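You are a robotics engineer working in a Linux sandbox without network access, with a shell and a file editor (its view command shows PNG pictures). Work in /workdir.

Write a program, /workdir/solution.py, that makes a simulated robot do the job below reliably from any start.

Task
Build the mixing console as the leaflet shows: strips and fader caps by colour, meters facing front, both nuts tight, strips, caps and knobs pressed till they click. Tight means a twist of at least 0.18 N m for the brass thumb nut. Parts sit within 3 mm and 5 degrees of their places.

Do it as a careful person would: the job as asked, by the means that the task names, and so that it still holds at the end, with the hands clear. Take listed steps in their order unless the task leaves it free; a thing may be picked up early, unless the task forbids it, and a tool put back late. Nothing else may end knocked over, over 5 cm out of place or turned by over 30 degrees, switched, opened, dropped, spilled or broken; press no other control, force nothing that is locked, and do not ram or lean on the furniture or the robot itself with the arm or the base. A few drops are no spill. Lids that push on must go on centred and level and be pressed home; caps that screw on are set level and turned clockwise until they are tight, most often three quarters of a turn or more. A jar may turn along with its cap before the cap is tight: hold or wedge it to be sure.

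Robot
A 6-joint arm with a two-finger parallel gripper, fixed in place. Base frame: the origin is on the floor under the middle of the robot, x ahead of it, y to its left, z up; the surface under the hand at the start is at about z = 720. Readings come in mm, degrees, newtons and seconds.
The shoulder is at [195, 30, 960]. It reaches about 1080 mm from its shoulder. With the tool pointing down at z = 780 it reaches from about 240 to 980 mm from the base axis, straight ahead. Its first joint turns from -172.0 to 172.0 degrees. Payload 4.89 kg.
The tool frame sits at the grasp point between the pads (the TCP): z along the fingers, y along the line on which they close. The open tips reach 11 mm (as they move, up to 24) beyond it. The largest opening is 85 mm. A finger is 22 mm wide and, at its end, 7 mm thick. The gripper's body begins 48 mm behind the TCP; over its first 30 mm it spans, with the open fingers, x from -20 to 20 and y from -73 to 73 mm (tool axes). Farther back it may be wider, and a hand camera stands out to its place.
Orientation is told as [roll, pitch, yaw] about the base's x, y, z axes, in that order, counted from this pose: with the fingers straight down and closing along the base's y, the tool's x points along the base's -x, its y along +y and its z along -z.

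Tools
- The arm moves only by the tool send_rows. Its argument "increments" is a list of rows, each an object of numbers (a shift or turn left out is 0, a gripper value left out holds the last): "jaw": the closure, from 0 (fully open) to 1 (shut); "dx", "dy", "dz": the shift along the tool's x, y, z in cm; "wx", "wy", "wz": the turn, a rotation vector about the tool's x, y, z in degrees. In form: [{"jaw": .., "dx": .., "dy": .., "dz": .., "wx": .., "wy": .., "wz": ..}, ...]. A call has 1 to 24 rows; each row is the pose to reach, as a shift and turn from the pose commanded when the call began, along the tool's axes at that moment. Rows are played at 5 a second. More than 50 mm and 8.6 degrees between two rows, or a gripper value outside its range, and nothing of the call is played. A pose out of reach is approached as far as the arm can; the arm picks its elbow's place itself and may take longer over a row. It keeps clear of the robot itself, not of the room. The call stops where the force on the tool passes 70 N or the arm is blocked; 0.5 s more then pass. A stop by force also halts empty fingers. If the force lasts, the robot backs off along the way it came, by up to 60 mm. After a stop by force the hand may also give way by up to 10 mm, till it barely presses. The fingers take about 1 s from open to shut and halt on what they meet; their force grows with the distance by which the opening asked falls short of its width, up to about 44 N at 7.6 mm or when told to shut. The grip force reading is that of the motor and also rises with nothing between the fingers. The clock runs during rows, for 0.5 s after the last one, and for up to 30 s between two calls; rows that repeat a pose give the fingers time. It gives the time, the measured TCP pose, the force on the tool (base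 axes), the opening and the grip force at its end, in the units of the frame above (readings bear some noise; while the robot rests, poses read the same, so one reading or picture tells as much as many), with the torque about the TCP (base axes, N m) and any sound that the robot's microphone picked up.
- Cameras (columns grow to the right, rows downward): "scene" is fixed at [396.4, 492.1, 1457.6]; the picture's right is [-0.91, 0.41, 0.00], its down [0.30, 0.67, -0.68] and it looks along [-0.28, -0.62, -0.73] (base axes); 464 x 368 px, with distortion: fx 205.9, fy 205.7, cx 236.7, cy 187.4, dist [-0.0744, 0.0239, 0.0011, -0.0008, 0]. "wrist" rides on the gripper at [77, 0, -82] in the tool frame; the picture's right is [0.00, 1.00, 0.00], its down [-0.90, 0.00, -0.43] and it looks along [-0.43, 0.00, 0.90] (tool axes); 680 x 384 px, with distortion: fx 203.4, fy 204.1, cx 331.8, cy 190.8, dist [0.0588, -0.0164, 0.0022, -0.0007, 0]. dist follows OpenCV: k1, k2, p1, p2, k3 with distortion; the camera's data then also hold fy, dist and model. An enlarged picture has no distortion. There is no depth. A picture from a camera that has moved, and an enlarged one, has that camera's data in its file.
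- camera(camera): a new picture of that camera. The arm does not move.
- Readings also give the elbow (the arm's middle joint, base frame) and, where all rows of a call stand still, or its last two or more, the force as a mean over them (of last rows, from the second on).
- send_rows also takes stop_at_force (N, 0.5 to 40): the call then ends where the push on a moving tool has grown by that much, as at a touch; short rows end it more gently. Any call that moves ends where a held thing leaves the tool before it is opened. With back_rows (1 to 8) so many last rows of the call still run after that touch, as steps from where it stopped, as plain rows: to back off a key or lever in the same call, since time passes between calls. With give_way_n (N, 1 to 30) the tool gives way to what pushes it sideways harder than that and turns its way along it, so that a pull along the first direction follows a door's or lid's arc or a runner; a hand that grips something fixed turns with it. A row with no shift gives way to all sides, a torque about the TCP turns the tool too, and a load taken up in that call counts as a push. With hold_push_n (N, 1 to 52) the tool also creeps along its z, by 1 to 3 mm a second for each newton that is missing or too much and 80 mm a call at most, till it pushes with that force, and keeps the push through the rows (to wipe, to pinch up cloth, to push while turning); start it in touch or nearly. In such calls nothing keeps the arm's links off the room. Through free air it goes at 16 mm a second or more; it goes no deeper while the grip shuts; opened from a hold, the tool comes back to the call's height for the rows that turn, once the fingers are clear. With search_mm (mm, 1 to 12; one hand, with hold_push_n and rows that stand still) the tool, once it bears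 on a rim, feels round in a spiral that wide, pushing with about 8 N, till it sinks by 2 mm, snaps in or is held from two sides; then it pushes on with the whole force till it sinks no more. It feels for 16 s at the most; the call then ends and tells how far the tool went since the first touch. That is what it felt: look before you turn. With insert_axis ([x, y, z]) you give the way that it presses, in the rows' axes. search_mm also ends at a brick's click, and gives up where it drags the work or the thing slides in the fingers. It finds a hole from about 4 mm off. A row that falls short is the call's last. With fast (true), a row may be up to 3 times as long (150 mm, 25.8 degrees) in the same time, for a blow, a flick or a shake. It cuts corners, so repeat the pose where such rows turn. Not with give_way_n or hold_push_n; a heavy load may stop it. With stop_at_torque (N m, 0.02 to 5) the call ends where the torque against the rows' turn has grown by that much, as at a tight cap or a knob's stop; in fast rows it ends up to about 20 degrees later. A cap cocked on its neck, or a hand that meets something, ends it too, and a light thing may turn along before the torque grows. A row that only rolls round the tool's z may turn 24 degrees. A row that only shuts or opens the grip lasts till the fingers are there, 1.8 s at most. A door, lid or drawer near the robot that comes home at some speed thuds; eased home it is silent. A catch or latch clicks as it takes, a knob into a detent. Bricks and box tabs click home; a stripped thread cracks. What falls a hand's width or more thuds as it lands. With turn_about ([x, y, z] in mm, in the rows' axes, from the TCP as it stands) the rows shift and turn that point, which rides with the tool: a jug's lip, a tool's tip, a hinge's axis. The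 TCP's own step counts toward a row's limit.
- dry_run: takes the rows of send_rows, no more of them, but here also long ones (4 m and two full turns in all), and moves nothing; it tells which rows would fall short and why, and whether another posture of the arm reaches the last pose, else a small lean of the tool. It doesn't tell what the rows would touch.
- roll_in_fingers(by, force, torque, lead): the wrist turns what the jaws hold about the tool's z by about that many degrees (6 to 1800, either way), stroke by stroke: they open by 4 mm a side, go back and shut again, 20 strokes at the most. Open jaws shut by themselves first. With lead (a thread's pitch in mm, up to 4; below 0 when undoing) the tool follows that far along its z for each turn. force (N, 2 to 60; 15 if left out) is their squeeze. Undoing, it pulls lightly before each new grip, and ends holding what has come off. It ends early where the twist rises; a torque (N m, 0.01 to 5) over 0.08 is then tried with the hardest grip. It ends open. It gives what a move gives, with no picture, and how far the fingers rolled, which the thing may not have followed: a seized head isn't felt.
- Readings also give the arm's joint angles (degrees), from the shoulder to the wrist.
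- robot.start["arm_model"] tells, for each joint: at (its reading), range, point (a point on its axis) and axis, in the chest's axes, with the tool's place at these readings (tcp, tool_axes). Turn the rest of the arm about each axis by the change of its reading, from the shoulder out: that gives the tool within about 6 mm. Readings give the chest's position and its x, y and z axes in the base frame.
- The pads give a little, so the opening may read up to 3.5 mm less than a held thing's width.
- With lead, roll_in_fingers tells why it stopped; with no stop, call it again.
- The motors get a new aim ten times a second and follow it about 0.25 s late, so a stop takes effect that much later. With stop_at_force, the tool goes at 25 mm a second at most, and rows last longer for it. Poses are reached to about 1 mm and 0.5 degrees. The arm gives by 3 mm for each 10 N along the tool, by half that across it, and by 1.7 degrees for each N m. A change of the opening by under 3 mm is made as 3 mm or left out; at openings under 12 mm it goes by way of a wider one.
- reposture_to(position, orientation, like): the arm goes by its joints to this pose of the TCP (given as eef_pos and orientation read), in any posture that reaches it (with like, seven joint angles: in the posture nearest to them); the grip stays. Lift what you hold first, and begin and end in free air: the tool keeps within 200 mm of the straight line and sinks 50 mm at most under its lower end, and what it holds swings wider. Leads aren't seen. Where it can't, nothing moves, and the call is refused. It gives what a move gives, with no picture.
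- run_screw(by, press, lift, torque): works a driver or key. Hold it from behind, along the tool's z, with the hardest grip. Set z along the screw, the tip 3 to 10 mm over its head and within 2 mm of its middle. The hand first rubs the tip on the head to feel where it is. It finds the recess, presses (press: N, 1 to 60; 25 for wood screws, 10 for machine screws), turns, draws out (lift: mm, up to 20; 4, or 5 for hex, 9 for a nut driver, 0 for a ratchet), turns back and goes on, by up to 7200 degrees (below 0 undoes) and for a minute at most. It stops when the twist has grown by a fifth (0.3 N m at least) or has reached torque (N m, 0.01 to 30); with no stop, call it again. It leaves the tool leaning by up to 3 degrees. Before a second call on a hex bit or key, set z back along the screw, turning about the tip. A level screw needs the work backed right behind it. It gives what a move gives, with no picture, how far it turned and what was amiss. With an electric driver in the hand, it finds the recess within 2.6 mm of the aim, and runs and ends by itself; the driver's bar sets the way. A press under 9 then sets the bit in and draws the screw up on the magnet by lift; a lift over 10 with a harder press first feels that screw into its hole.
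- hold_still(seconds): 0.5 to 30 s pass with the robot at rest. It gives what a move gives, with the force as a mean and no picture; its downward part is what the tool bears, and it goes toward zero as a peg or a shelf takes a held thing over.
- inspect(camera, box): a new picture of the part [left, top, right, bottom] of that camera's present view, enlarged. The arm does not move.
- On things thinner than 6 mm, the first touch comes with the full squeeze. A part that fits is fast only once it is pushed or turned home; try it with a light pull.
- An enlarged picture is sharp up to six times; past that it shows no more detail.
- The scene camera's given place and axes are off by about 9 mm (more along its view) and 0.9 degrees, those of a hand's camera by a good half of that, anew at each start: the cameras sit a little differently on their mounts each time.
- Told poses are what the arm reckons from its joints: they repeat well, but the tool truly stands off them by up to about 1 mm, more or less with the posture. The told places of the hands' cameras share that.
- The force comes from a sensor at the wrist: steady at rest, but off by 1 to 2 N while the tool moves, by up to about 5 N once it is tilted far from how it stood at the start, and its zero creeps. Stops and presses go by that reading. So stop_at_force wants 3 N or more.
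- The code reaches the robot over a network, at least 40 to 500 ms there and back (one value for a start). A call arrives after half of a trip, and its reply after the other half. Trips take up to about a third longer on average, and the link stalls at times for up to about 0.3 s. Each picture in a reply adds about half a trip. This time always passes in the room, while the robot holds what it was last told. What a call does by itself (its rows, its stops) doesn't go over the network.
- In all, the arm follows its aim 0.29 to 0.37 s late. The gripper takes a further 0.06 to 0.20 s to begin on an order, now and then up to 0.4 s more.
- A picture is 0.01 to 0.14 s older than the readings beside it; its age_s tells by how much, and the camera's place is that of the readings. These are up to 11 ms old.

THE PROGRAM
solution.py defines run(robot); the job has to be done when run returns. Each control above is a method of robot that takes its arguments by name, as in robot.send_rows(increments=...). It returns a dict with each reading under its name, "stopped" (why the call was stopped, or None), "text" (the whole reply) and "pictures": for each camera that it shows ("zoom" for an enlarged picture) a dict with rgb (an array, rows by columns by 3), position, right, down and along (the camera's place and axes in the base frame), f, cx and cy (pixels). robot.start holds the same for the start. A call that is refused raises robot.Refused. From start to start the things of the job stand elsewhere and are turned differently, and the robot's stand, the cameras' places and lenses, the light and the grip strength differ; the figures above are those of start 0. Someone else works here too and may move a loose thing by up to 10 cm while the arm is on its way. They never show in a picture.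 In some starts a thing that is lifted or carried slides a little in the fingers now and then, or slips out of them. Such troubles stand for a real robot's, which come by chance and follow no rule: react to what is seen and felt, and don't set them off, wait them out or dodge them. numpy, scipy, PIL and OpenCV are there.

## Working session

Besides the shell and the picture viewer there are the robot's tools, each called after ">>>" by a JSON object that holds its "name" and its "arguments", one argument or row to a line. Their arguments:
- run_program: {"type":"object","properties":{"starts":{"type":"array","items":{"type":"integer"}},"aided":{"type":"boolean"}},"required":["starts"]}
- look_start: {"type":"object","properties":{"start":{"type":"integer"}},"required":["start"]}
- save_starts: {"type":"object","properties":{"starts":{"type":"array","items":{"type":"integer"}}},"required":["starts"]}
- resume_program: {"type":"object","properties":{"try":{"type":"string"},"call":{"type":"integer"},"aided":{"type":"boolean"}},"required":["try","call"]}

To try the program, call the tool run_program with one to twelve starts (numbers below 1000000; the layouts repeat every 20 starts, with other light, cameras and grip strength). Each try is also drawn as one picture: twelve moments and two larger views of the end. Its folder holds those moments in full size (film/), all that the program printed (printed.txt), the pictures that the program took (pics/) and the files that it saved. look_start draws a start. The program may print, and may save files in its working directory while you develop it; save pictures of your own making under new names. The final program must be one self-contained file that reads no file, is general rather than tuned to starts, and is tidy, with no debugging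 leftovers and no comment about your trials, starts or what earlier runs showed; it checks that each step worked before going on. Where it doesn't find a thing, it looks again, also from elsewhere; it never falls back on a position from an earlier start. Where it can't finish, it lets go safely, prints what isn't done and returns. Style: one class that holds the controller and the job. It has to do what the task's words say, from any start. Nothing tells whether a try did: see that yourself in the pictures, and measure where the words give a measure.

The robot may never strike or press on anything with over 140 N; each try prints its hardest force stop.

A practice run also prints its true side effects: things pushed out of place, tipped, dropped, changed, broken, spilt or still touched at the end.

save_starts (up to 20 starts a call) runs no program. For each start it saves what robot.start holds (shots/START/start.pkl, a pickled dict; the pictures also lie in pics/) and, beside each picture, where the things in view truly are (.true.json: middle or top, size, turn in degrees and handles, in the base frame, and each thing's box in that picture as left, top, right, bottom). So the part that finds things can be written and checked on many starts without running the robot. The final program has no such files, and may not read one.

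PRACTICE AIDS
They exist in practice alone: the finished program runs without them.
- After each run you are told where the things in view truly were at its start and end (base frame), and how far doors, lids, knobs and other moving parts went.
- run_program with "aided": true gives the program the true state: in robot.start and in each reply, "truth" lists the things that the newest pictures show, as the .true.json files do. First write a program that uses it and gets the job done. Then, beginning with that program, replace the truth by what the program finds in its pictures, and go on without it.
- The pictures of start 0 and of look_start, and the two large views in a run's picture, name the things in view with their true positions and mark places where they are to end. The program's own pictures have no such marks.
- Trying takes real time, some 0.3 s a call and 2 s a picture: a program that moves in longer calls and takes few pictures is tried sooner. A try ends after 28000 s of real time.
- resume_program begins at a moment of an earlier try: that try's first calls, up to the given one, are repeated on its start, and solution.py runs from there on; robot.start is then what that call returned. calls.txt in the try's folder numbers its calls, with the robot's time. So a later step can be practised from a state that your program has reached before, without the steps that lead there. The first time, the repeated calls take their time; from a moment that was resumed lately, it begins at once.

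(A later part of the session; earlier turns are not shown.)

```bash
cd /workdir; cat dev/p1_geo.py
```

```text
"""Builds the mixing console: strips, meter bridge, nuts, fader caps and knobs, in the leaflet's order.

Every thing is found by matching a model of its edges to pictures of the hand camera. A part is looked at just
before it is gripped, again in the fingers together with its place, and once more when it has been let go.
Lengths are in mm, angles in degrees. A thing's axes are x to its back, y to its left and z up, from its foot.
"""
from functools import lru_cache
from itertools import islice, product
from types import SimpleNamespace as Record

import cv2
import numpy as np
from scipy import fft
from scipy.ndimage import maximum_filter1d
from scipy.optimize import least_squares
from scipy.spatial.distance import cdist
from scipy.spatial.transform import Rotation

X, Y, Z = np.eye(3)
DOWN = np.diag([-1.0, 1.0, -1.0, 1.0])      # the tool's axes with the fingers straight down
TABLE = 720.0
BOARD = 28.0                                # thickness of the board that the kit lies on
SLANT = 56.0                                # how far the hand may lean near the table
HUES = {'red': 2, 'yellow': 46, 'green': 130, 'blue': 218}
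COLOURS = (*HUES, 'white')

# Places on the console frame.
DECK = 34.0
LABEL_X = -81.6
BAYS = [(-15.0, 92.0 - 46.0 * i, 14.4) for i in range(5)]
BRIDGE_SEAT = (66.6, 0.0, 38.2)
STUDS = [(69.6, 108.0, 43.4), (69.6, -108.0, 43.4)]
THREAD = 7.0                                # length of the thread that a nut runs down, at 1 mm a turn
# Places on a strip.
BLADE = (-30.0, 0.0, 32.6)
SHAFT = (40.0, 0.0, 32.6)


# ---------------------------------------------------------------- poses

def shift(x=0.0, y=0.0, z=0.0):
    pose = np.eye(4)
    pose[:3, 3] = x, y, z
    return pose


def turn(x=0.0, y=0.0, z=0.0):
    pose = np.eye(4)
    pose[:3, :3] = Rotation.from_rotvec([x, y, z], degrees=True).as_matrix()
    return pose


def step(six):
    """The pose made of a shift and a rotation vector."""
    return shift(*six[:3]) @ turn(*six[3:])


def six_of(pose):
    return np.r_[pose[:3, 3], Rotation.from_matrix(pose[:3, :3]).as_rotvec(degrees=True)]


def inv(pose):
    return np.linalg.inv(pose)


def put(pose, points):
    return np.asarray(points, float) @ pose[:3, :3].T + pose[:3, 3]


def unit(vectors):
    return vectors / np.maximum(np.linalg.norm(vectors, axis=-1, keepdims=True), 1e-9)


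def wrap(angle):
    return (angle + 180.0) % 360.0 - 180.0


def heading(pose):
    """The direction of the x axis seen from above."""
    return float(np.degrees(np.arctan2(-pose[0, 1] + pose[1, 0], pose[1, 1] + pose[0, 0])))


def angle_of(cosine):
    return np.degrees(np.arccos(np.clip(cosine, -1, 1)))


def lean(pose):
    """The angle between the z axis and straight up."""
    return float(angle_of(pose[2, 2]))


def apart(one, other):
    """The distance and the angle between two poses."""
    six = six_of(inv(one) @ other)
    return np.linalg.norm(six[:3]), np.linalg.norm(six[3:])


def at_height(pose, z):
    return shift(z=z - pose[2, 3]) @ pose


def lattice(*ticks):
    return np.stack(np.meshgrid(*ticks, indexing='ij'), -1).reshape(-1, len(ticks))


def turns_of(order, *ticks):
    """The rotation matrices for a lattice of Euler angles."""
    return Rotation.from_euler(order, lattice(*ticks), degrees=True).as_matrix()


# ---------------------------------------------------------------- models
# A model has convex solids, a skin of points on them, edge samples and colour samples. An edge sample is a point,
# its direction, the normals of its two faces, the way to its brighter side (if sure), whether it shows only as an
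# outline, and a weight. A colour sample is a point and its face's normal.

def rectangle(x, y, long, wide):
    return np.array([x, y]) + np.array([[1, -1], [1, 1], [-1, 1], [-1, -1]]) * [long / 2, wide / 2]


def circle(x, y, diameter, sides=24):
    angles = np.arange(sides) * 2 * np.pi / sides
    return np.array([x, y]) + np.c_[np.cos(angles), np.sin(angles)] * diameter / 2 * (1 + 3.3 / sides ** 2)


def edge(a, b, face, other, pitch, weight, bright=(0, 0, 0), outline=False, trim=0.0):
    length = np.linalg.norm(b - a)
    count = max(1, round((length - 2 * trim) / pitch))
    along = (b - a) / length
    places = trim + (np.arange(count) + 0.5) / count * (length - 2 * trim)
    return [np.r_[a + s * along, along, face, other, bright, outline, weight] for s in places]


def sides_of(outline, z):
    corners = np.c_[outline, np.full(len(outline), float(z))]
    for a, b in zip(corners, np.roll(corners, -1, 0)):
        yield a, b, unit(np.cross(b - a, Z))


def model(edges=(), solids=(), paint=(), skin=()):
    return Record(edges=np.reshape(edges, (-1, 17)), solids=list(solids), paint=np.reshape(paint, (-1, 6)),
                  skin=np.reshape(skin, (-1, 3)))


def outside(planes, points):
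    """How far points are outside of a convex solid."""
    return (points @ planes[:, :3].T + planes[:, 3]).max(-1)


def prism(outline, low, high, pitch=3.0, weight=0.0, bevel=0.0, painted=False):
    """An upright solid; its edges count only if it has a weight."""
    sides = list(sides_of(outline, low))
    rise, inset, edges, paint = (high - low) * Z, 0.3 * bevel, [], []
    for i, (a, b, out) in enumerate(sides):
        before = sides[i - 1][2]
        for lift, face in ((0, -Z), (rise, Z)):
            move = lift - inset * (out + face)
            edges += edge(a + move, b + move, out, face, pitch, weight, trim=bevel)
        foot = a - inset * (out + before)
        edges += edge(foot, foot + rise, out, before, pitch, weight, outline=len(sides) > 4, trim=bevel)
        paint += [np.r_[a + s * (b - a) + rise / 2, out] for s in (0.25, 0.5, 0.75)]
    planes = np.array([np.r_[out, -out @ a] for a, _, out in sides] + [np.r_[Z, -high], np.r_[-Z, low]])
    corners = np.array([a + lift for a, _, _ in sides for lift in (0, rise)])
    grid = lattice(*(np.linspace(a, b, int((b - a) / pitch) + 2) for a, b in zip(corners.min(0), corners.max(0))))
    rims = np.array([row[:3] for row in edges])
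    skin = np.vstack([corners, grid[np.abs(outside(planes, grid)) < 0.1], rims[:len(rims) * (len(sides) > 4)]])
    solid = Record(planes=planes + [0, 0, 0, inset + 0.45], corners=corners)
    return model(edges if weight else (), [solid], paint if painted else (), skin)


def decal(outline, z, pitch=3.0, weight=1.0, bright=0, trim=0.0):
    """A mark on a level face: bright is 1 if it is lighter than its ground, -1 if darker and 0 if unsure."""
    return model([row for a, b, out in sides_of(outline, z) if np.linalg.norm(b - a) > 2 * trim
                  for row in edge(a, b, Z, Z, pitch, weight, -bright * out, trim=trim)])


def spots(xs, ys, z, face=Z):
    return model(paint=[np.r_[x, y, z, face] for x in xs for y in ys])


def solids_at(pose, shape):
    back = inv(pose)
    return [Record(planes=solid.planes @ back, corners=put(pose, solid.corners)) for solid in shape.solids]


def placed(pose, shape):
    edges, paint = shape.edges.copy(), shape.paint.copy()
    for rows, end in ((edges, 15), (paint, 6)):
        rows[:, :3] = put(pose, rows[:, :3])
        for k in range(3, end, 3):
            rows[:, k:k + 3] = rows[:, k:k + 3] @ pose[:3, :3].T
    return model(edges, solids_at(pose, shape), paint, put(pose, shape.skin))


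def joined(*shapes):
    return model(np.vstack([s.edges for s in shapes]), [solid for s in shapes for solid in s.solids],
                 np.vstack([s.paint for s in shapes]), np.vstack([s.skin for s in shapes]))


def corners_of(shape, pose=np.eye(4)):
    return put(pose, np.vstack([solid.corners for solid in shape.solids]))


def middle_of(shape):
    """The middle of a model, and how far the model reaches from it."""
    corners = corners_of(shape)
    middle = (corners.min(0) + corners.max(0)) / 2
    return middle, np.linalg.norm(corners - middle, axis=1).max()


def frame_model():
    parts = [prism(rectangle(-80.3, 0, 19.4, 244), 0, DECK), prism(rectangle(65.3, 0, 49.4, 244), 0, DECK),
             prism(rectangle(75.8, 0, 28.4, 244), DECK, 38, 8, 0.15), prism(rectangle(0, 0, 180, 244), 0, 14)]
    for side in (1, -1):
        parts += [prism(rectangle(0, 128 * side, 184.2, 12.4), 0, 40.2, 8, 0.2, bevel=3),
                  prism(rectangle(-15, 114.3 * side, 111.3, 15.4), 0, DECK)]
    for x, y, _ in BAYS:
        parts += [decal(rectangle(LABEL_X, y, 12.4, 30.4), DECK + 0.4, 2.5, 1.0, bright=1, trim=2.5),
                  decal(rectangle(-5, y, 50.2, 8.2), 14.7, 5, 0.7, bright=1, trim=1),
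                  decal(rectangle(x, y, 111.3, 29.1), DECK, 8, 0.4, trim=3)]
    return joined(*parts, *(prism(rectangle(x, y - 23, 111.3, 16.9), 0, DECK) for x, y, _ in BAYS[:4]),
                  *(prism(circle(x, y, 5.6, 8), 38, 59) for x, y, _ in STUDS))


def strip_model(shaft):
    parts = [prism(rectangle(0, 0, 115.8, 32), 20.5, 31, 5, 0.5, bevel=0.8, painted=True),
             prism(rectangle(0, 0, 109, 27.2), 0, 21, 8, 0.1), prism(rectangle(65, 0, 14, 19.8), 20.5, 24, 4, 0.4),
             prism(rectangle(BLADE[0], 0, 2.5, 5.8), 31, 42), decal(rectangle(-20, 0, 66, 26), 31.2, 4, 1.0, trim=3),
             spots((15, 31, 54), (-12, 12), 31), spots((-55.5,), (-8, 0, 8), 31), spots((54,), (-4, 4), 31),
             spots((-40, -20, 0), (-14.3, 14.3), 31)]
    parts += [decal(rectangle(7 - 9 * k, y, 1.25, 5.45), 31.2, 2.5, 0.7, bright=1) for k in range(7) for y in (-8, 8)]
    return joined(*parts, *[prism(circle(SHAFT[0], 0, 6, 8), 31, 44)] * shaft)


def dial_model():
    """The two meter dials on the housing's front."""
    flat = joined(*(joined(decal(rectangle(23.5, y, 24.6, 57), 0, 5, 0.6, bright=1, trim=3),
                           spots((14, 33), (y - 24, y + 24), 0)) for y in (-30.8, 30.8)))
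    return placed(shift(-14.2) @ turn(y=-90), flat)


def bridge_model():
    holes = [decal(circle(3, y, 8, 12), 5.2, 3, 1.0) for _, y, _ in STUDS]
    return joined(prism(rectangle(0, 0, 38, 242.3), 0, 5.2, 6, 1.0), *holes, dial_model(),
                  prism(rectangle(1, 0, 30, 132), 5, 41.3, 6, 0.6, bevel=1.5))


def nut_model():
    return joined(prism(circle(0, 0, 28.2), 5, 14, 3, 0.6, painted=True), prism(circle(0, 0, 15), 0, 5, 3, 0.1),
                  decal(circle(0, 0, 6.3, 16), 14, 3, 1.0), spots((-7, 7), (-7, 7), 14),
                  spots((-8, 8), (-8, 8), 5, -Z))


def cap_model():
    return joined(prism(rectangle(0, 0, 22.3, 14.3), 0, 13, 2, 0.6, bevel=1.2, painted=True),
                  decal(rectangle(0, 0, 1.6, 13.4), 13.3, 1.5, 1.0, trim=1), spots((-8, -4, 4, 8), (-4, 0, 4), 13))


def knob_model():
    """The top is a mirror; from the side only its bright rim shows."""
    rim = [row for a, b, out in sides_of(circle(0, 0, 14.2), 14) for row in edge(a, b, out, out, 3, 0.01, Z)]
    return joined(prism(circle(0, 0, 16.3), 0, 13, 2, 0.2, painted=True), prism(circle(0, 0, 14), 13, 14.8),
                  decal(circle(0, 0, 13.6), 14.9, 3, 0.5, bright=1), model(rim))


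def tip_depth(gap):
    """How far the fingertips reach beyond the TCP."""
    return 24.0 - 57.0 * (1 - np.sqrt(1 - ((gap / 2 - 5) / 57) ** 2))


@lru_cache
def hand_model(gap):
    """Pads, their backs, the links above them, the gripper's body and the camera, in the tool's axes."""
    tip, parts = tip_depth(gap), []
    for side in (1, -1):
        parts += [prism(rectangle(0, side * (gap / 2 + 3.5), 22, 7), tip - 38, tip, 3.7),
                  prism(rectangle(0, side * (gap / 2 + 11), 18, 8), tip - 38, tip - 6, 4.6),
                  prism(rectangle(0, side * (gap / 2 + 15), 28, 24), -48, tip - 32, 7.1)]
    flank = np.array([(48, 42 + 0.37 * gap), (70, 62 + 0.13 * gap), (95, 62 + 0.1 * gap), (140, 40)])
    body = placed(turn(y=90), prism(np.vstack([flank * [1, -1], flank[::-1]]), -20, 20, 10))
    camera = model(skin=prism(rectangle(62, 0, 54, 70), -125, -79, 12).skin)
    return joined(*parts, body, camera, prism(circle(0, 0, 84, 12), -200, -95, 20))


def bench_model():
    """The board and the table, about the frame."""
    return joined(prism(rectangle(30, 0, 270, 850), -BOARD, 0, 200),
                  prism(rectangle(0, 0, 760, 1400), -BOARD - 20, -BOARD, 200))


def keep_out_model():
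    """What the arm stays out of, about the frame: the leaflet behind the board and the things beside it."""
    return joined(prism(rectangle(330, 0, 200, 1400), -BOARD, 40, 200),
                  *(prism(rectangle(180 + 20 * k, 0, 20, 430), -BOARD, 25 * k, 200) for k in range(11)),
                  *(prism(rectangle(200, side * 585, 460, 230), -BOARD, 190, 200) for side in (1, -1)))


# ---------------------------------------------------------------- clearance

def terrain(solids, margin):
    """A map of the solids' heights, two cells to the mm, with each solid taken to be wider by the margin."""
    corners = np.vstack([solid.corners[:, :2] for solid in solids])
    origin = corners.min(0) - 2 * margin - 2
    heights = np.full(np.int32(2 * (corners.max(0) + 2 * margin + 2 - origin))[::-1], TABLE, np.float32)
    for solid in sorted(solids, key=lambda solid: solid.corners[:, 2].max()):
        outline = cv2.convexHull(np.int32(32 * (solid.corners[:, :2] - origin)))
        top = float(solid.corners[:, 2].max())
        cv2.fillConvexPoly(heights, outline, top, shift=4)
        cv2.polylines(heights, [outline], True, top, round(4 * margin), shift=4)
    return Record(heights=heights, origin=origin, margin=margin)


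def heights_at(ground, points):
    cells = np.int32(np.clip(2 * (points[:, :2] - ground.origin) + 0.5, 0, np.array(ground.heights.shape[::-1]) - 1))
    return ground.heights[cells[:, 1], cells[:, 0]]


def headroom(ground, points):
    """The least height of the points over a terrain."""
    return float((points[:, 2] - heights_at(ground, points)).min())


def room_for(points, grounds):
    """The widest margin that the points keep from the terrain."""
    return max((ground.margin for ground in grounds if headroom(ground, points) > ground.margin / 2), default=0.0)


def sunk(points, solids):
    """How deep the deepest of the points lies in one of the solids."""
    return max((-outside(solid.planes, points).min() for solid in solids), default=-np.inf)


def core_of(shape):
    """Points inside a model."""
    return np.vstack([(1 - s) * solid.corners.mean(0) + s * solid.corners for solid in shape.solids
                      for s in (0, 0.4, 0.8)])


# ---------------------------------------------------------------- pictures

def camera_pose(picture):
    u, _, v = np.linalg.svd(np.array([picture['right'], picture['down'], picture['along']], float).T)
    pose = shift(*picture['position'])
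    pose[:3, :3] = u @ v
    return pose


def view_of(picture, mount_error, screens=()):
    """A picture with its camera; screens are the solids of the hand as it stood then."""
    rgb = np.asarray(picture['rgb'], np.float32)
    told = camera_pose(picture)
    return Record(rgb=rgb, tone=np.sqrt(rgb + 8), told=told, pose=told @ mount_error, blurred={}, screens=screens,
                  f=np.array([picture['f'], picture.get('fy', picture['f'])]), dist=picture.get('dist'),
< truncated lines 353-463 >
...e] + blur * across[:, None])
                 - sample(image, line + side * along[:, None] - blur * across[:, None])
                 for side in (-1.2 * blur, 0, 1.2 * blur)) / 3
    strength = np.linalg.norm(change, axis=2)
    wrong_way = np.sign(bright)[:, None] * (change.max(2) + change.min(2)) < 0
    peaks = np.zeros(strength.shape, bool)
    peaks[:, 1:-1] = (strength[:, 1:-1] >= strength[:, :-2]) & (strength[:, 1:-1] > strength[:, 2:])
    worth = np.where(peaks & ~wrong_way, strength / (strength + 1.5), 0) * np.exp(-(offsets / span) ** 2)
    best, rows = np.clip(worth.argmax(1), 1, 19), np.arange(len(edges))
    before, here, after = (strength[rows, best + k] for k in (-1, 0, 1))
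    fine = np.clip((after - before) / np.maximum(4 * here - 2 * before - 2 * after, 1e-6), -0.5, 0.5)
    offset = offsets[best] + fine * span / 10
    sure = np.where(worth[rows, best] > 0, np.clip((here - 0.25) / 0.6, 0, 1), 0)
    return Record(view=view, points=edges[:, :3], across=across, grain=grain, sure=sure, weight=edges[:, 16],
                  target=pixels + offset[:, None] * across, miss=offset * grain)


def misses(found, pose, camera=None):
    pixels = project(found.view, put(pose, found.points), camera)[0]
    return ((pixels - found.target) * found.across).sum(1) * found.grain


def agreement(found):
    """The share of a model's edges that the picture bears out."""
    slack = np.maximum(0.4, 0.7 * found.grain)
    return float((found.weight * found.sure * np.exp(-(found.miss / slack) ** 4)).sum() / found.weight.sum())


def softened(errors, founds, scale):
    """Residuals in which far misses count little, and all samples of a view as some twenty free ones."""
    weight = np.concatenate([f.weight * f.sure for f in founds])
    weight = weight * 20 * len(founds) / max(weight.sum(), 1e-6)
    return np.sign(errors) * np.sqrt(weight * np.log1p((errors / scale) ** 2)) * scale / 0.15


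def fit(views, shape, pose, freedom, screens=(), reaches=(2.5, 1.5, 1.0, 0.7), pivot=None):
    """Draws a model onto the edges of the views. freedom tells how far it may shift and turn about the pivot."""
    pivot = shift(*pose[:3, 3]) if pivot is None else pivot
    freedom, local = np.array(freedom, float), inv(pivot) @ pose
    free = np.flatnonzero(freedom)

    def pose_at(values):
        six = np.zeros(6)
        six[free] = values * freedom[free]
        return pivot @ step(six) @ local

    def residuals(values):
        trial = pose_at(values)
        return np.r_[softened(np.concatenate([misses(found, trial) for found in founds]), founds, reach / 4), values]

    best = np.zeros(len(free))
    for reach in (*reaches, None):
        pose = pose_at(best)
        seen = [(view, showing(view, shape, pose, screens)) for view in views]
        founds = [match(view, edges, pose, reach or 0.8) for view, edges in seen if len(edges) >= 8]
        if not founds:
            return pose, 0.0
        if reach is None:
            return pose, float(np.mean([agreement(found) for found in founds]))
        best = least_squares(residuals, best, max_nfev=6).x


def edge_field(view, centre, half, height, grain):
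    """The picture's edges on a level plane, as complex numbers that hold twice their direction."""
    ticks = np.arange(-half, half, grain)
    points = np.stack(np.broadcast_arrays(centre[0] + ticks[:, None], centre[1] + ticks[None], height), -1)
    pixels, fineness = project(view, points)
    flat = sample(blurred(view, 0.5 * grain / np.median(fineness))[0], pixels)
    field = ((cv2.Sobel(flat, cv2.CV_32F, 0, 1) + 1j * cv2.Sobel(flat, cv2.CV_32F, 1, 0)) ** 2).sum(2) / 64
    size = np.sqrt(np.abs(field))
    field *= in_picture(view, pixels) / (size + 1e-3) / (size + 0.3)
    return cv2.GaussianBlur(field.real, (0, 0), 0.8) + 1j * cv2.GaussianBlur(field.imag, (0, 0), 0.8)


def likely_poses(view, shape, floor, centre, half, period, count):
    """Level poses on a floor where the picture holds the outlines that the model shows from above."""
    edges = shape.edges[facing(3000 * Z, shape)]
    edges = edges[np.abs(edges[:, 5]) < 0.3]
    radius = np.linalg.norm(edges[:, :2], axis=1).max()
    grain = max(1.0, radius / 60)
    level = np.round(edges[:, 2] / 7)
    layers = [edges[level == k] for k in np.unique(level) if edges[level == k, 16].sum() > 0.15 * edges[:, 16].sum()]
    size = fft.next_fast_len(int(2 * (half + radius) / grain))
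    half = (size - 0.5) * grain / 2
    spectra = [fft.fft2(edge_field(view, centre, half, floor + layer[:, 2].mean(), grain).astype(np.complex64))
               for layer in layers]
    best, best_yaw = np.full((size, size), -1.0), np.zeros((size, size))
    for yaw in np.arange(0, max(period, 1), np.degrees(2.2 * grain / radius)):
        spin, total = np.exp(1j * np.radians(yaw)), 0
        for layer, spectrum in zip(layers, spectra):
            places = (layer[:, 0] + 1j * layer[:, 1]) * spin / grain
            stencil = np.zeros((size, size), np.complex64)
            np.add.at(stencil, (np.round(places.real).astype(int), np.round(places.imag).astype(int)),
                      -layer[:, 16] * ((layer[:, 3] + 1j * layer[:, 4]) * spin) ** 2)
            total = total + spectrum * np.conj(fft.fft2(stencil))
        score = fft.ifft2(total).real / sum(layer[:, 16].sum() for layer in layers)
        best_yaw[score > best] = yaw
        best = np.maximum(best, score)
    poses = []
    while len(poses) < count and best.max() > 0.22:
        i, j = np.unravel_index(best.argmax(), best.shape)
        poses.append(shift(centre[0] - half + i * grain, centre[1] - half + j * grain, floor) @ turn(z=best_yaw[i, j]))
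        cv2.circle(best, (int(j), int(i)), int(7 / grain), -1, -1)
    return poses


def directions(spacing):
    """Unit vectors about that many degrees apart, all round."""
    rings = np.radians(np.linspace(0, 180, round(180 / spacing) + 1))
    return np.array([(np.sin(ring) * np.cos(angle), np.sin(ring) * np.sin(angle), np.cos(ring)) for ring in rings
                     for angle in np.linspace(0, 2 * np.pi, int(360 / spacing * np.sin(ring)) + 1, endpoint=False)])


def scored_poses(views, shape, turns, places, screens):
    """Tries turns of a model at places of its middle. Gives score, turn and place of the best three for each turn."""
    middle, radius = middle_of(shape)
    grain, centre = max(1.25, radius / 30), (places.min(0) + places.max(0)) / 2

    def cells_of(points, eye):
        rays = points - eye
        return (eye[:2] - centre[:2] + rays[..., :2] * (centre[2] - eye[2]) / rays[..., 2:]) / grain

    def layer_of(view):
        eye = view.pose[:3, 3]
        cells = cells_of(places, eye)
        size = 2 * fft.next_fast_len(int(np.abs(cells).max() + radius / grain))
        field = edge_field(view, centre - grain / 4, (size - 0.5) * grain / 2, centre[2], grain)
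        free = in_picture(view, project(view, places)[0]) & ~hidden(eye, places + radius / 4 * Z, screens)
        return Record(eye=eye, spectrum=fft.fft2(field.astype(np.complex64)), free=free,
                      cells=np.int32(cells + size / 2 + 0.5) @ [size, 1])

    def scores(batch, layer):
        weight = shape.aspects[((layer.eye - centre) @ batch @ shape.sights.T).argmax(1)]
        which, rows = np.nonzero(weight)
        points, along = (np.einsum('nij,nj->ni', batch[which], vectors[rows])
                         for vectors in (shape.edges[:, :3] - middle, shape.edges[:, 3:6]))
        spot = cells_of(centre + points, layer.eye)
        across = unit(cells_of(centre + points + along, layer.eye) - spot) @ [1j, -1]
        stencils = np.zeros((len(batch), *layer.spectrum.shape), np.complex64)
        cells = np.round(spot).astype(int).T % len(layer.spectrum)
        np.add.at(stencils, (which, *cells), np.complex64(weight[which, rows] * across ** 2))
        maps = fft.ifft2(layer.spectrum * np.conj(fft.fft2(stencils))).real
        return maps.reshape(len(batch), -1)[:, layer.cells] * layer.free

    layers, found = [layer_of(view) for view in views], []
    shares = np.float32(np.maximum(sum(layer.free for layer in layers), 2) ** -0.7)
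    for batch in np.array_split(turns, len(turns) // 16 + 1):
        total = shares * sum(scores(batch, layer) for layer in layers)
        for _ in range(3):
            best = places[total.argmax(1)]
            found += zip(total.max(1), batch, best)
            total[cdist(best, places) < radius / 2] = 0
    return found


def tumbled_poses(views, shape, turns, places, screens):
    """Yields unlike poses of a model that are clear of the screens, the best borne out first."""
    middle, radius = middle_of(shape)
    slabs = (places[:, 2] - places[:, 2].min()) * radius // 2000
    found = [item for slab in np.unique(slabs)
             for item in scored_poses(views, shape, turns, places[slabs == slab], screens)]
    core, given = core_of(shape), []
    for _, rotation, place in sorted(found, key=lambda item: -item[0])[:1000]:
        pose = shift(*place - rotation @ middle)
        pose[:3, :3] = rotation
        if all(np.linalg.norm(place - at) > max(12, radius / 5) or (rotation * turned).sum() < 2.8
               for at, turned in given):
            given.append((place, rotation))
            if sunk(put(pose, core), screens) < max(3, radius / 15):
                yield pose


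def all_round(shape):
    """A model for any side: all its edges count, and it knows which of them show from where."""
    shape = joined(shape)
    shape.edges[:, 16] = np.maximum(shape.edges[:, 16], 0.5)
    shape.sights = directions(12)
    shape.aspects = np.zeros((len(shape.sights), len(shape.edges)), np.float32)
    for row, sight in zip(shape.aspects, shape.sights):
        shown = facing(middle_of(shape)[0] + 300 * sight, shape)
        row[shown] = shape.edges[shown, 16] / np.sqrt(shape.edges[shown, 16].sum())
    return shape


def resting_places(shape, point, half, solids):
    """The points within half of a point at which a model's middle may be, if it lies on or leans on the solids."""
    radius, thick = middle_of(shape)[1], np.ptp(corners_of(shape), axis=0).min() / 2
    pitch = max(2, radius / 22)
    places = lattice(*(np.arange(at - half, at + half, pitch) for at in point[:2]),
                     np.arange(TABLE, TABLE + BOARD + 110, 1.5 * pitch))
    low, high = (places[:, 2] - heights_at(terrain(solids, margin), places) - thick for margin in (0.5, 0.7 * radius))
    return places[(low > -3) & (high < 8 + 0.1 * radius)]


def lying(views, part, point, half, solids, white):
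    """How a part may lie within half of a point, in whatever way: finds with their worth, the best first."""
    shape = all_round(part.shape)
    middle, radius = middle_of(shape)
    solids = [solid for solid in solids if np.all(np.abs(solid.corners.mean(0) - point)[:2]
                                                  < np.ptp(solid.corners, axis=0)[:2] / 2 + half + radius + 50)]
    places = resting_places(shape, point, half, solids)
    whole = shape.edges[:, 16] @ (1 - 0.75 * shape.edges[:, 15])
    axis = np.eye(3)[np.ptp(corners_of(shape), axis=0).argmax()]
    changes = [turn(*180 * way) for way in np.eye(3)] + [turn(*angle * axis) for angle in (90, -90, 15, -15)]
    changes += [shift(*share * radius * axis) for share in (-0.3, -0.2, -0.1, 0.1, 0.2, 0.3) if radius > 30]

    def judged(guess):
        pose, quality = fit(views, shape, guess, (6, 6, 6, 12, 12, 12), solids, pivot=shift(*put(guess, middle)),
                            reaches=np.geomspace(max(3, radius / 10), 0.8, 5 + (radius > 30)))
        founds = [match(view, edges, pose, 0.8) for view in views if len(edges := showing(view, shape, pose, solids))]
        worth = sum((agreement(found) - 0.4) * found.weight.sum() for found in founds) / whole
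        colour = colour_of(np.vstack([paint_of(view, shape, pose, solids) for view in views]), white)
        worth -= (sunk(put(pose, core_of(shape)), solids) > 2.5) + 2 * (part.colour not in (None, colour))
        return Record(pose=pose, quality=quality, worth=worth)

    def best_of(guesses):
        return max(map(judged, guesses), key=lambda found: found.worth, default=Record(worth=-np.inf))

    def bettered(found):
        other = best_of(found.pose @ shift(*middle) @ change @ shift(*-middle) for change in changes)
        return bettered(other) if other.worth > found.worth + 0.02 else found

    finds, tried = [], []
    if part.last is not None and np.abs(put(part.last, middle) - point)[:2].max() < half:
        finds.append(judged(part.last))
    for pose in tumbled_poses(views, shape, part.kind.turns, places, solids):
        spot = put(pose, middle)
        if all(np.linalg.norm(spot - other) > 8 + radius / 3 for other in tried):
            tried.append(spot)
            near = places[np.linalg.norm(places - spot, axis=1) < 8 + radius / 2.5]
            others = tumbled_poses(views, shape, part.kind.turns, near, solids)
            finds.append(best_of([pose, *islice(others, 10 if radius > 30 else max(20 - 2 * len(finds), 6))]))
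            if finds[-1].worth > 0.5 or len(finds) == (8 if radius > 30 else 20):
                break
    finds.sort(key=lambda found: -found.worth)
    return sorted(map(bettered, finds[:2]), key=lambda found: -found.worth)


def pointer_of(view, pose):
    """The heading of the dark line on a knob's top."""
    angles = np.radians(np.arange(0, 360, 3))
    rays = np.c_[np.cos(angles), np.sin(angles), 0 * angles]
    points = pose[:3, 3] + 14.9 * Z + np.linspace(2.0, 5.2, 6)[:, None, None] * rays
    shade = sample(view.tone, project(view, points)[0]).sum((0, 2))
    contrast = np.roll(shade, 12) + np.roll(shade, -12) - np.roll(shade, 1) - np.roll(shade, -1)
    rough = shift(*pose[:3, 3]) @ turn(z=np.degrees(angles[contrast.argmax()]))
    line = decal(rectangle(3.2, 0, 6.4, 1.3), 14.9, 0.5, bright=-1, trim=0.8)
    return heading(fit([view], line, rough, (0, 0.5, 0, 0, 0, 10), reaches=(1.0, 0.7))[0])


def calibrate(views, shape, poses):
    """The camera's error on its mount and the pose of a level model, from its poses in views from several sides."""
    values, spread = np.zeros(10), np.array([6, 6, 6, 0.7, 0.7, 0.7, 50, 50, 50, 20])
    anchors = [match(view, showing(view, shape, pose), pose, 0.8) for view, pose in zip(views, poses)]
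    start = shift(*poses[0][:3, 3]) @ turn(z=heading(poses[0]))

    def errors_at(values):
        pose = start @ shift(*values[6:9]) @ turn(z=values[9])
        return pose, [misses(found, pose, found.view.told @ step(values[:6])) for found in anchors]

    def residuals(values):
        return np.r_[softened(np.concatenate(errors_at(values)[1]), anchors, scale), values / spread]

    for scale in (5.0, 1.0, 0.3):
        values = least_squares(residuals, values).x
    pose, errors = errors_at(values)
    return step(values[:6]), pose, max(np.median(np.abs(error)) for error in errors)
```

```bash
cd /workdir; sed -n 350,466p dev/p1_geo.py
```

```text
    told = camera_pose(picture)
    return Record(rgb=rgb, tone=np.sqrt(rgb + 8), told=told, pose=told @ mount_error, blurred={}, screens=screens,
                  f=np.array([picture['f'], picture.get('fy', picture['f'])]), dist=picture.get('dist'),
                  centre=np.array([picture['cx'], picture['cy']]), size=np.array(rgb.shape[1::-1]))


def project(view, points, pose=None):
    """The pixels of points, and the size of a pixel there."""
    pose = view.pose if pose is None else pose
    local = (points - pose[:3, 3]) @ pose[:3, :3]
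    depth = np.maximum(local[..., 2], 1.0)
    flat = local[..., :2] / depth[..., None]
    if view.dist is not None:
        k1, k2, p1, p2 = view.dist[:4]
        x, y = flat[..., 0], flat[..., 1]
        r2 = np.minimum(x * x + y * y, 3.5)
        radial = 1 + k1 * r2 + k2 * r2 * r2
        flat = np.stack([x * radial + 2 * p1 * x * y + p2 * (r2 + 2 * x * x),
                         y * radial + 2 * p2 * x * y + p1 * (r2 + 2 * y * y)], -1)
    return flat * view.f + view.centre, depth / view.f[0]


def in_picture(view, pixels, margin=3):
    return ((pixels > margin) & (pixels < view.size - 1 - margin)).all(-1)


def sample(image, pixels):
    pixels = np.asarray(pixels, np.float32)
    return cv2.remap(image, pixels[..., 0], pixels[..., 1], cv2.INTER_LINEAR, borderMode=cv2.BORDER_REPLICATE)


def blurred(view, blur):
    blur = round(float(np.clip(blur, 0.7, 3.0)) * 3) / 3
    if blur not in view.blurred:
        view.blurred[blur] = cv2.GaussianBlur(view.tone, (0, 0), blur)
    return view.blurred[blur], blur


def hidden(eye, points, solids):
    """Which of the points lie behind one of the solids."""
    covered = np.zeros(len(points), bool)
    rays = points - eye
    for solid in solids:
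        start = solid.planes[:, :3] @ eye + solid.planes[:, 3]
        slope = rays @ solid.planes[:, :3].T
        slope[np.abs(slope) < 1e-9] = 1e-9
        crossing = -start / slope
        enter = np.where(slope < 0, crossing, 0).max(1)
        leave = np.where(slope > 0, crossing, 1).min(1)
        covered |= enter < leave
    return covered


def facing(eye, shape):
    """The numbers of the edge samples of a model that show from a point."""
    edges = shape.edges
    sight = unit(eye - edges[:, :3])
    one, two = (edges[:, 6:9] * sight).sum(1), (edges[:, 9:12] * sight).sum(1)
    keep = np.where(edges[:, 15] > 0, (one > 0) != (two > 0), np.maximum(one, two) > 0.12)
    keep = np.flatnonzero(keep & (np.abs((edges[:, 3:6] * sight).sum(1)) < 0.97))
    return keep[~hidden(eye, edges[keep, :3], shape.solids)]


def showing(view, shape, pose, screens=()):
    """The edge samples of a model that the view can show, in the model's axes."""
    edges = shape.edges[facing(put(inv(pose), view.pose[:3, 3]), shape)]
    edges = edges[in_picture(view, project(view, put(pose, edges[:, :3]))[0])]
    return edges[~hidden(view.pose[:3, 3], put(pose, edges[:, :3]), [*screens, *view.screens])]


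def share_shown(view, shape, pose, screens=()):
    whole = shape.edges[facing(put(inv(pose), view.pose[:3, 3]), shape)]
    return showing(view, shape, pose, screens)[:, 16].sum() / whole[:, 16].sum()


def paint_of(view, shape, pose, screens=()):
    """The colours that the view shows at a model's colour samples."""
    eye, paint = view.pose[:3, 3], placed(pose, shape)
    points = paint.paint[:, :3]
    pixels = project(view, points)[0]
    keep = ((paint.paint[:, 3:] * unit(eye - points)).sum(1) > 0.35) & in_picture(view, pixels)
    keep &= ~hidden(eye, points, [*paint.solids, *screens, *view.screens])
    return sample(view.rgb, pixels[keep][None])[0] if keep.any() else np.zeros((0, 3), np.float32)


def colour_of(samples, white):
    """The name of the colour that samples show, given how white looks. Glare may wash out most of them."""
    if len(samples) < 3:
        return None
    hue, saturation, value = cv2.cvtColor((samples / white).astype(np.float32)[None], cv2.COLOR_RGB2HSV)[0].T
    if np.percentile(value, 70) < 0.2:
        return None
    tinted = saturation > 0.38
    if tinted.mean() < 0.15:
        tinted = saturation > 0.16
        if tinted.mean() < 0.6:
            return 'white'
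    votes = {name: np.mean(np.abs(wrap(hue[tinted] - wanted)) < 24) for name, wanted in HUES.items()}
    name = max(votes, key=votes.get)
    return name if votes[name] > 0.6 else None


def match(view, edges, pose, reach):
    """For each edge sample, the picture's nearest strong edge within reach, across its direction."""
    points = put(pose, edges[:, :3])
    pixels, grain = project(view, points)
    along = unit(project(view, put(pose, edges[:, :3] + 0.2 * edges[:, 3:6]))[0] - pixels)
    across = along[:, ::-1] * [1, -1]
    bright = ((project(view, put(pose, edges[:, :3] + 0.2 * edges[:, 12:15]))[0] - pixels) * across).sum(1)
    span = max(reach / np.median(grain), 2.0)
    image, blur = blurred(view, span / 7)
    offsets = np.linspace(-span, span, 21)
    line = pixels[:, None] + offsets[:, None] * across[:, None]
    change = sum(sample(image, line + side * along[:, None] + blur * across[:, None])
                 - sample(image, line + side * along[:, None] - blur * across[:, None])
                 for side in (-1.2 * blur, 0, 1.2 * blur)) / 3
    strength = np.linalg.norm(change, axis=2)
```

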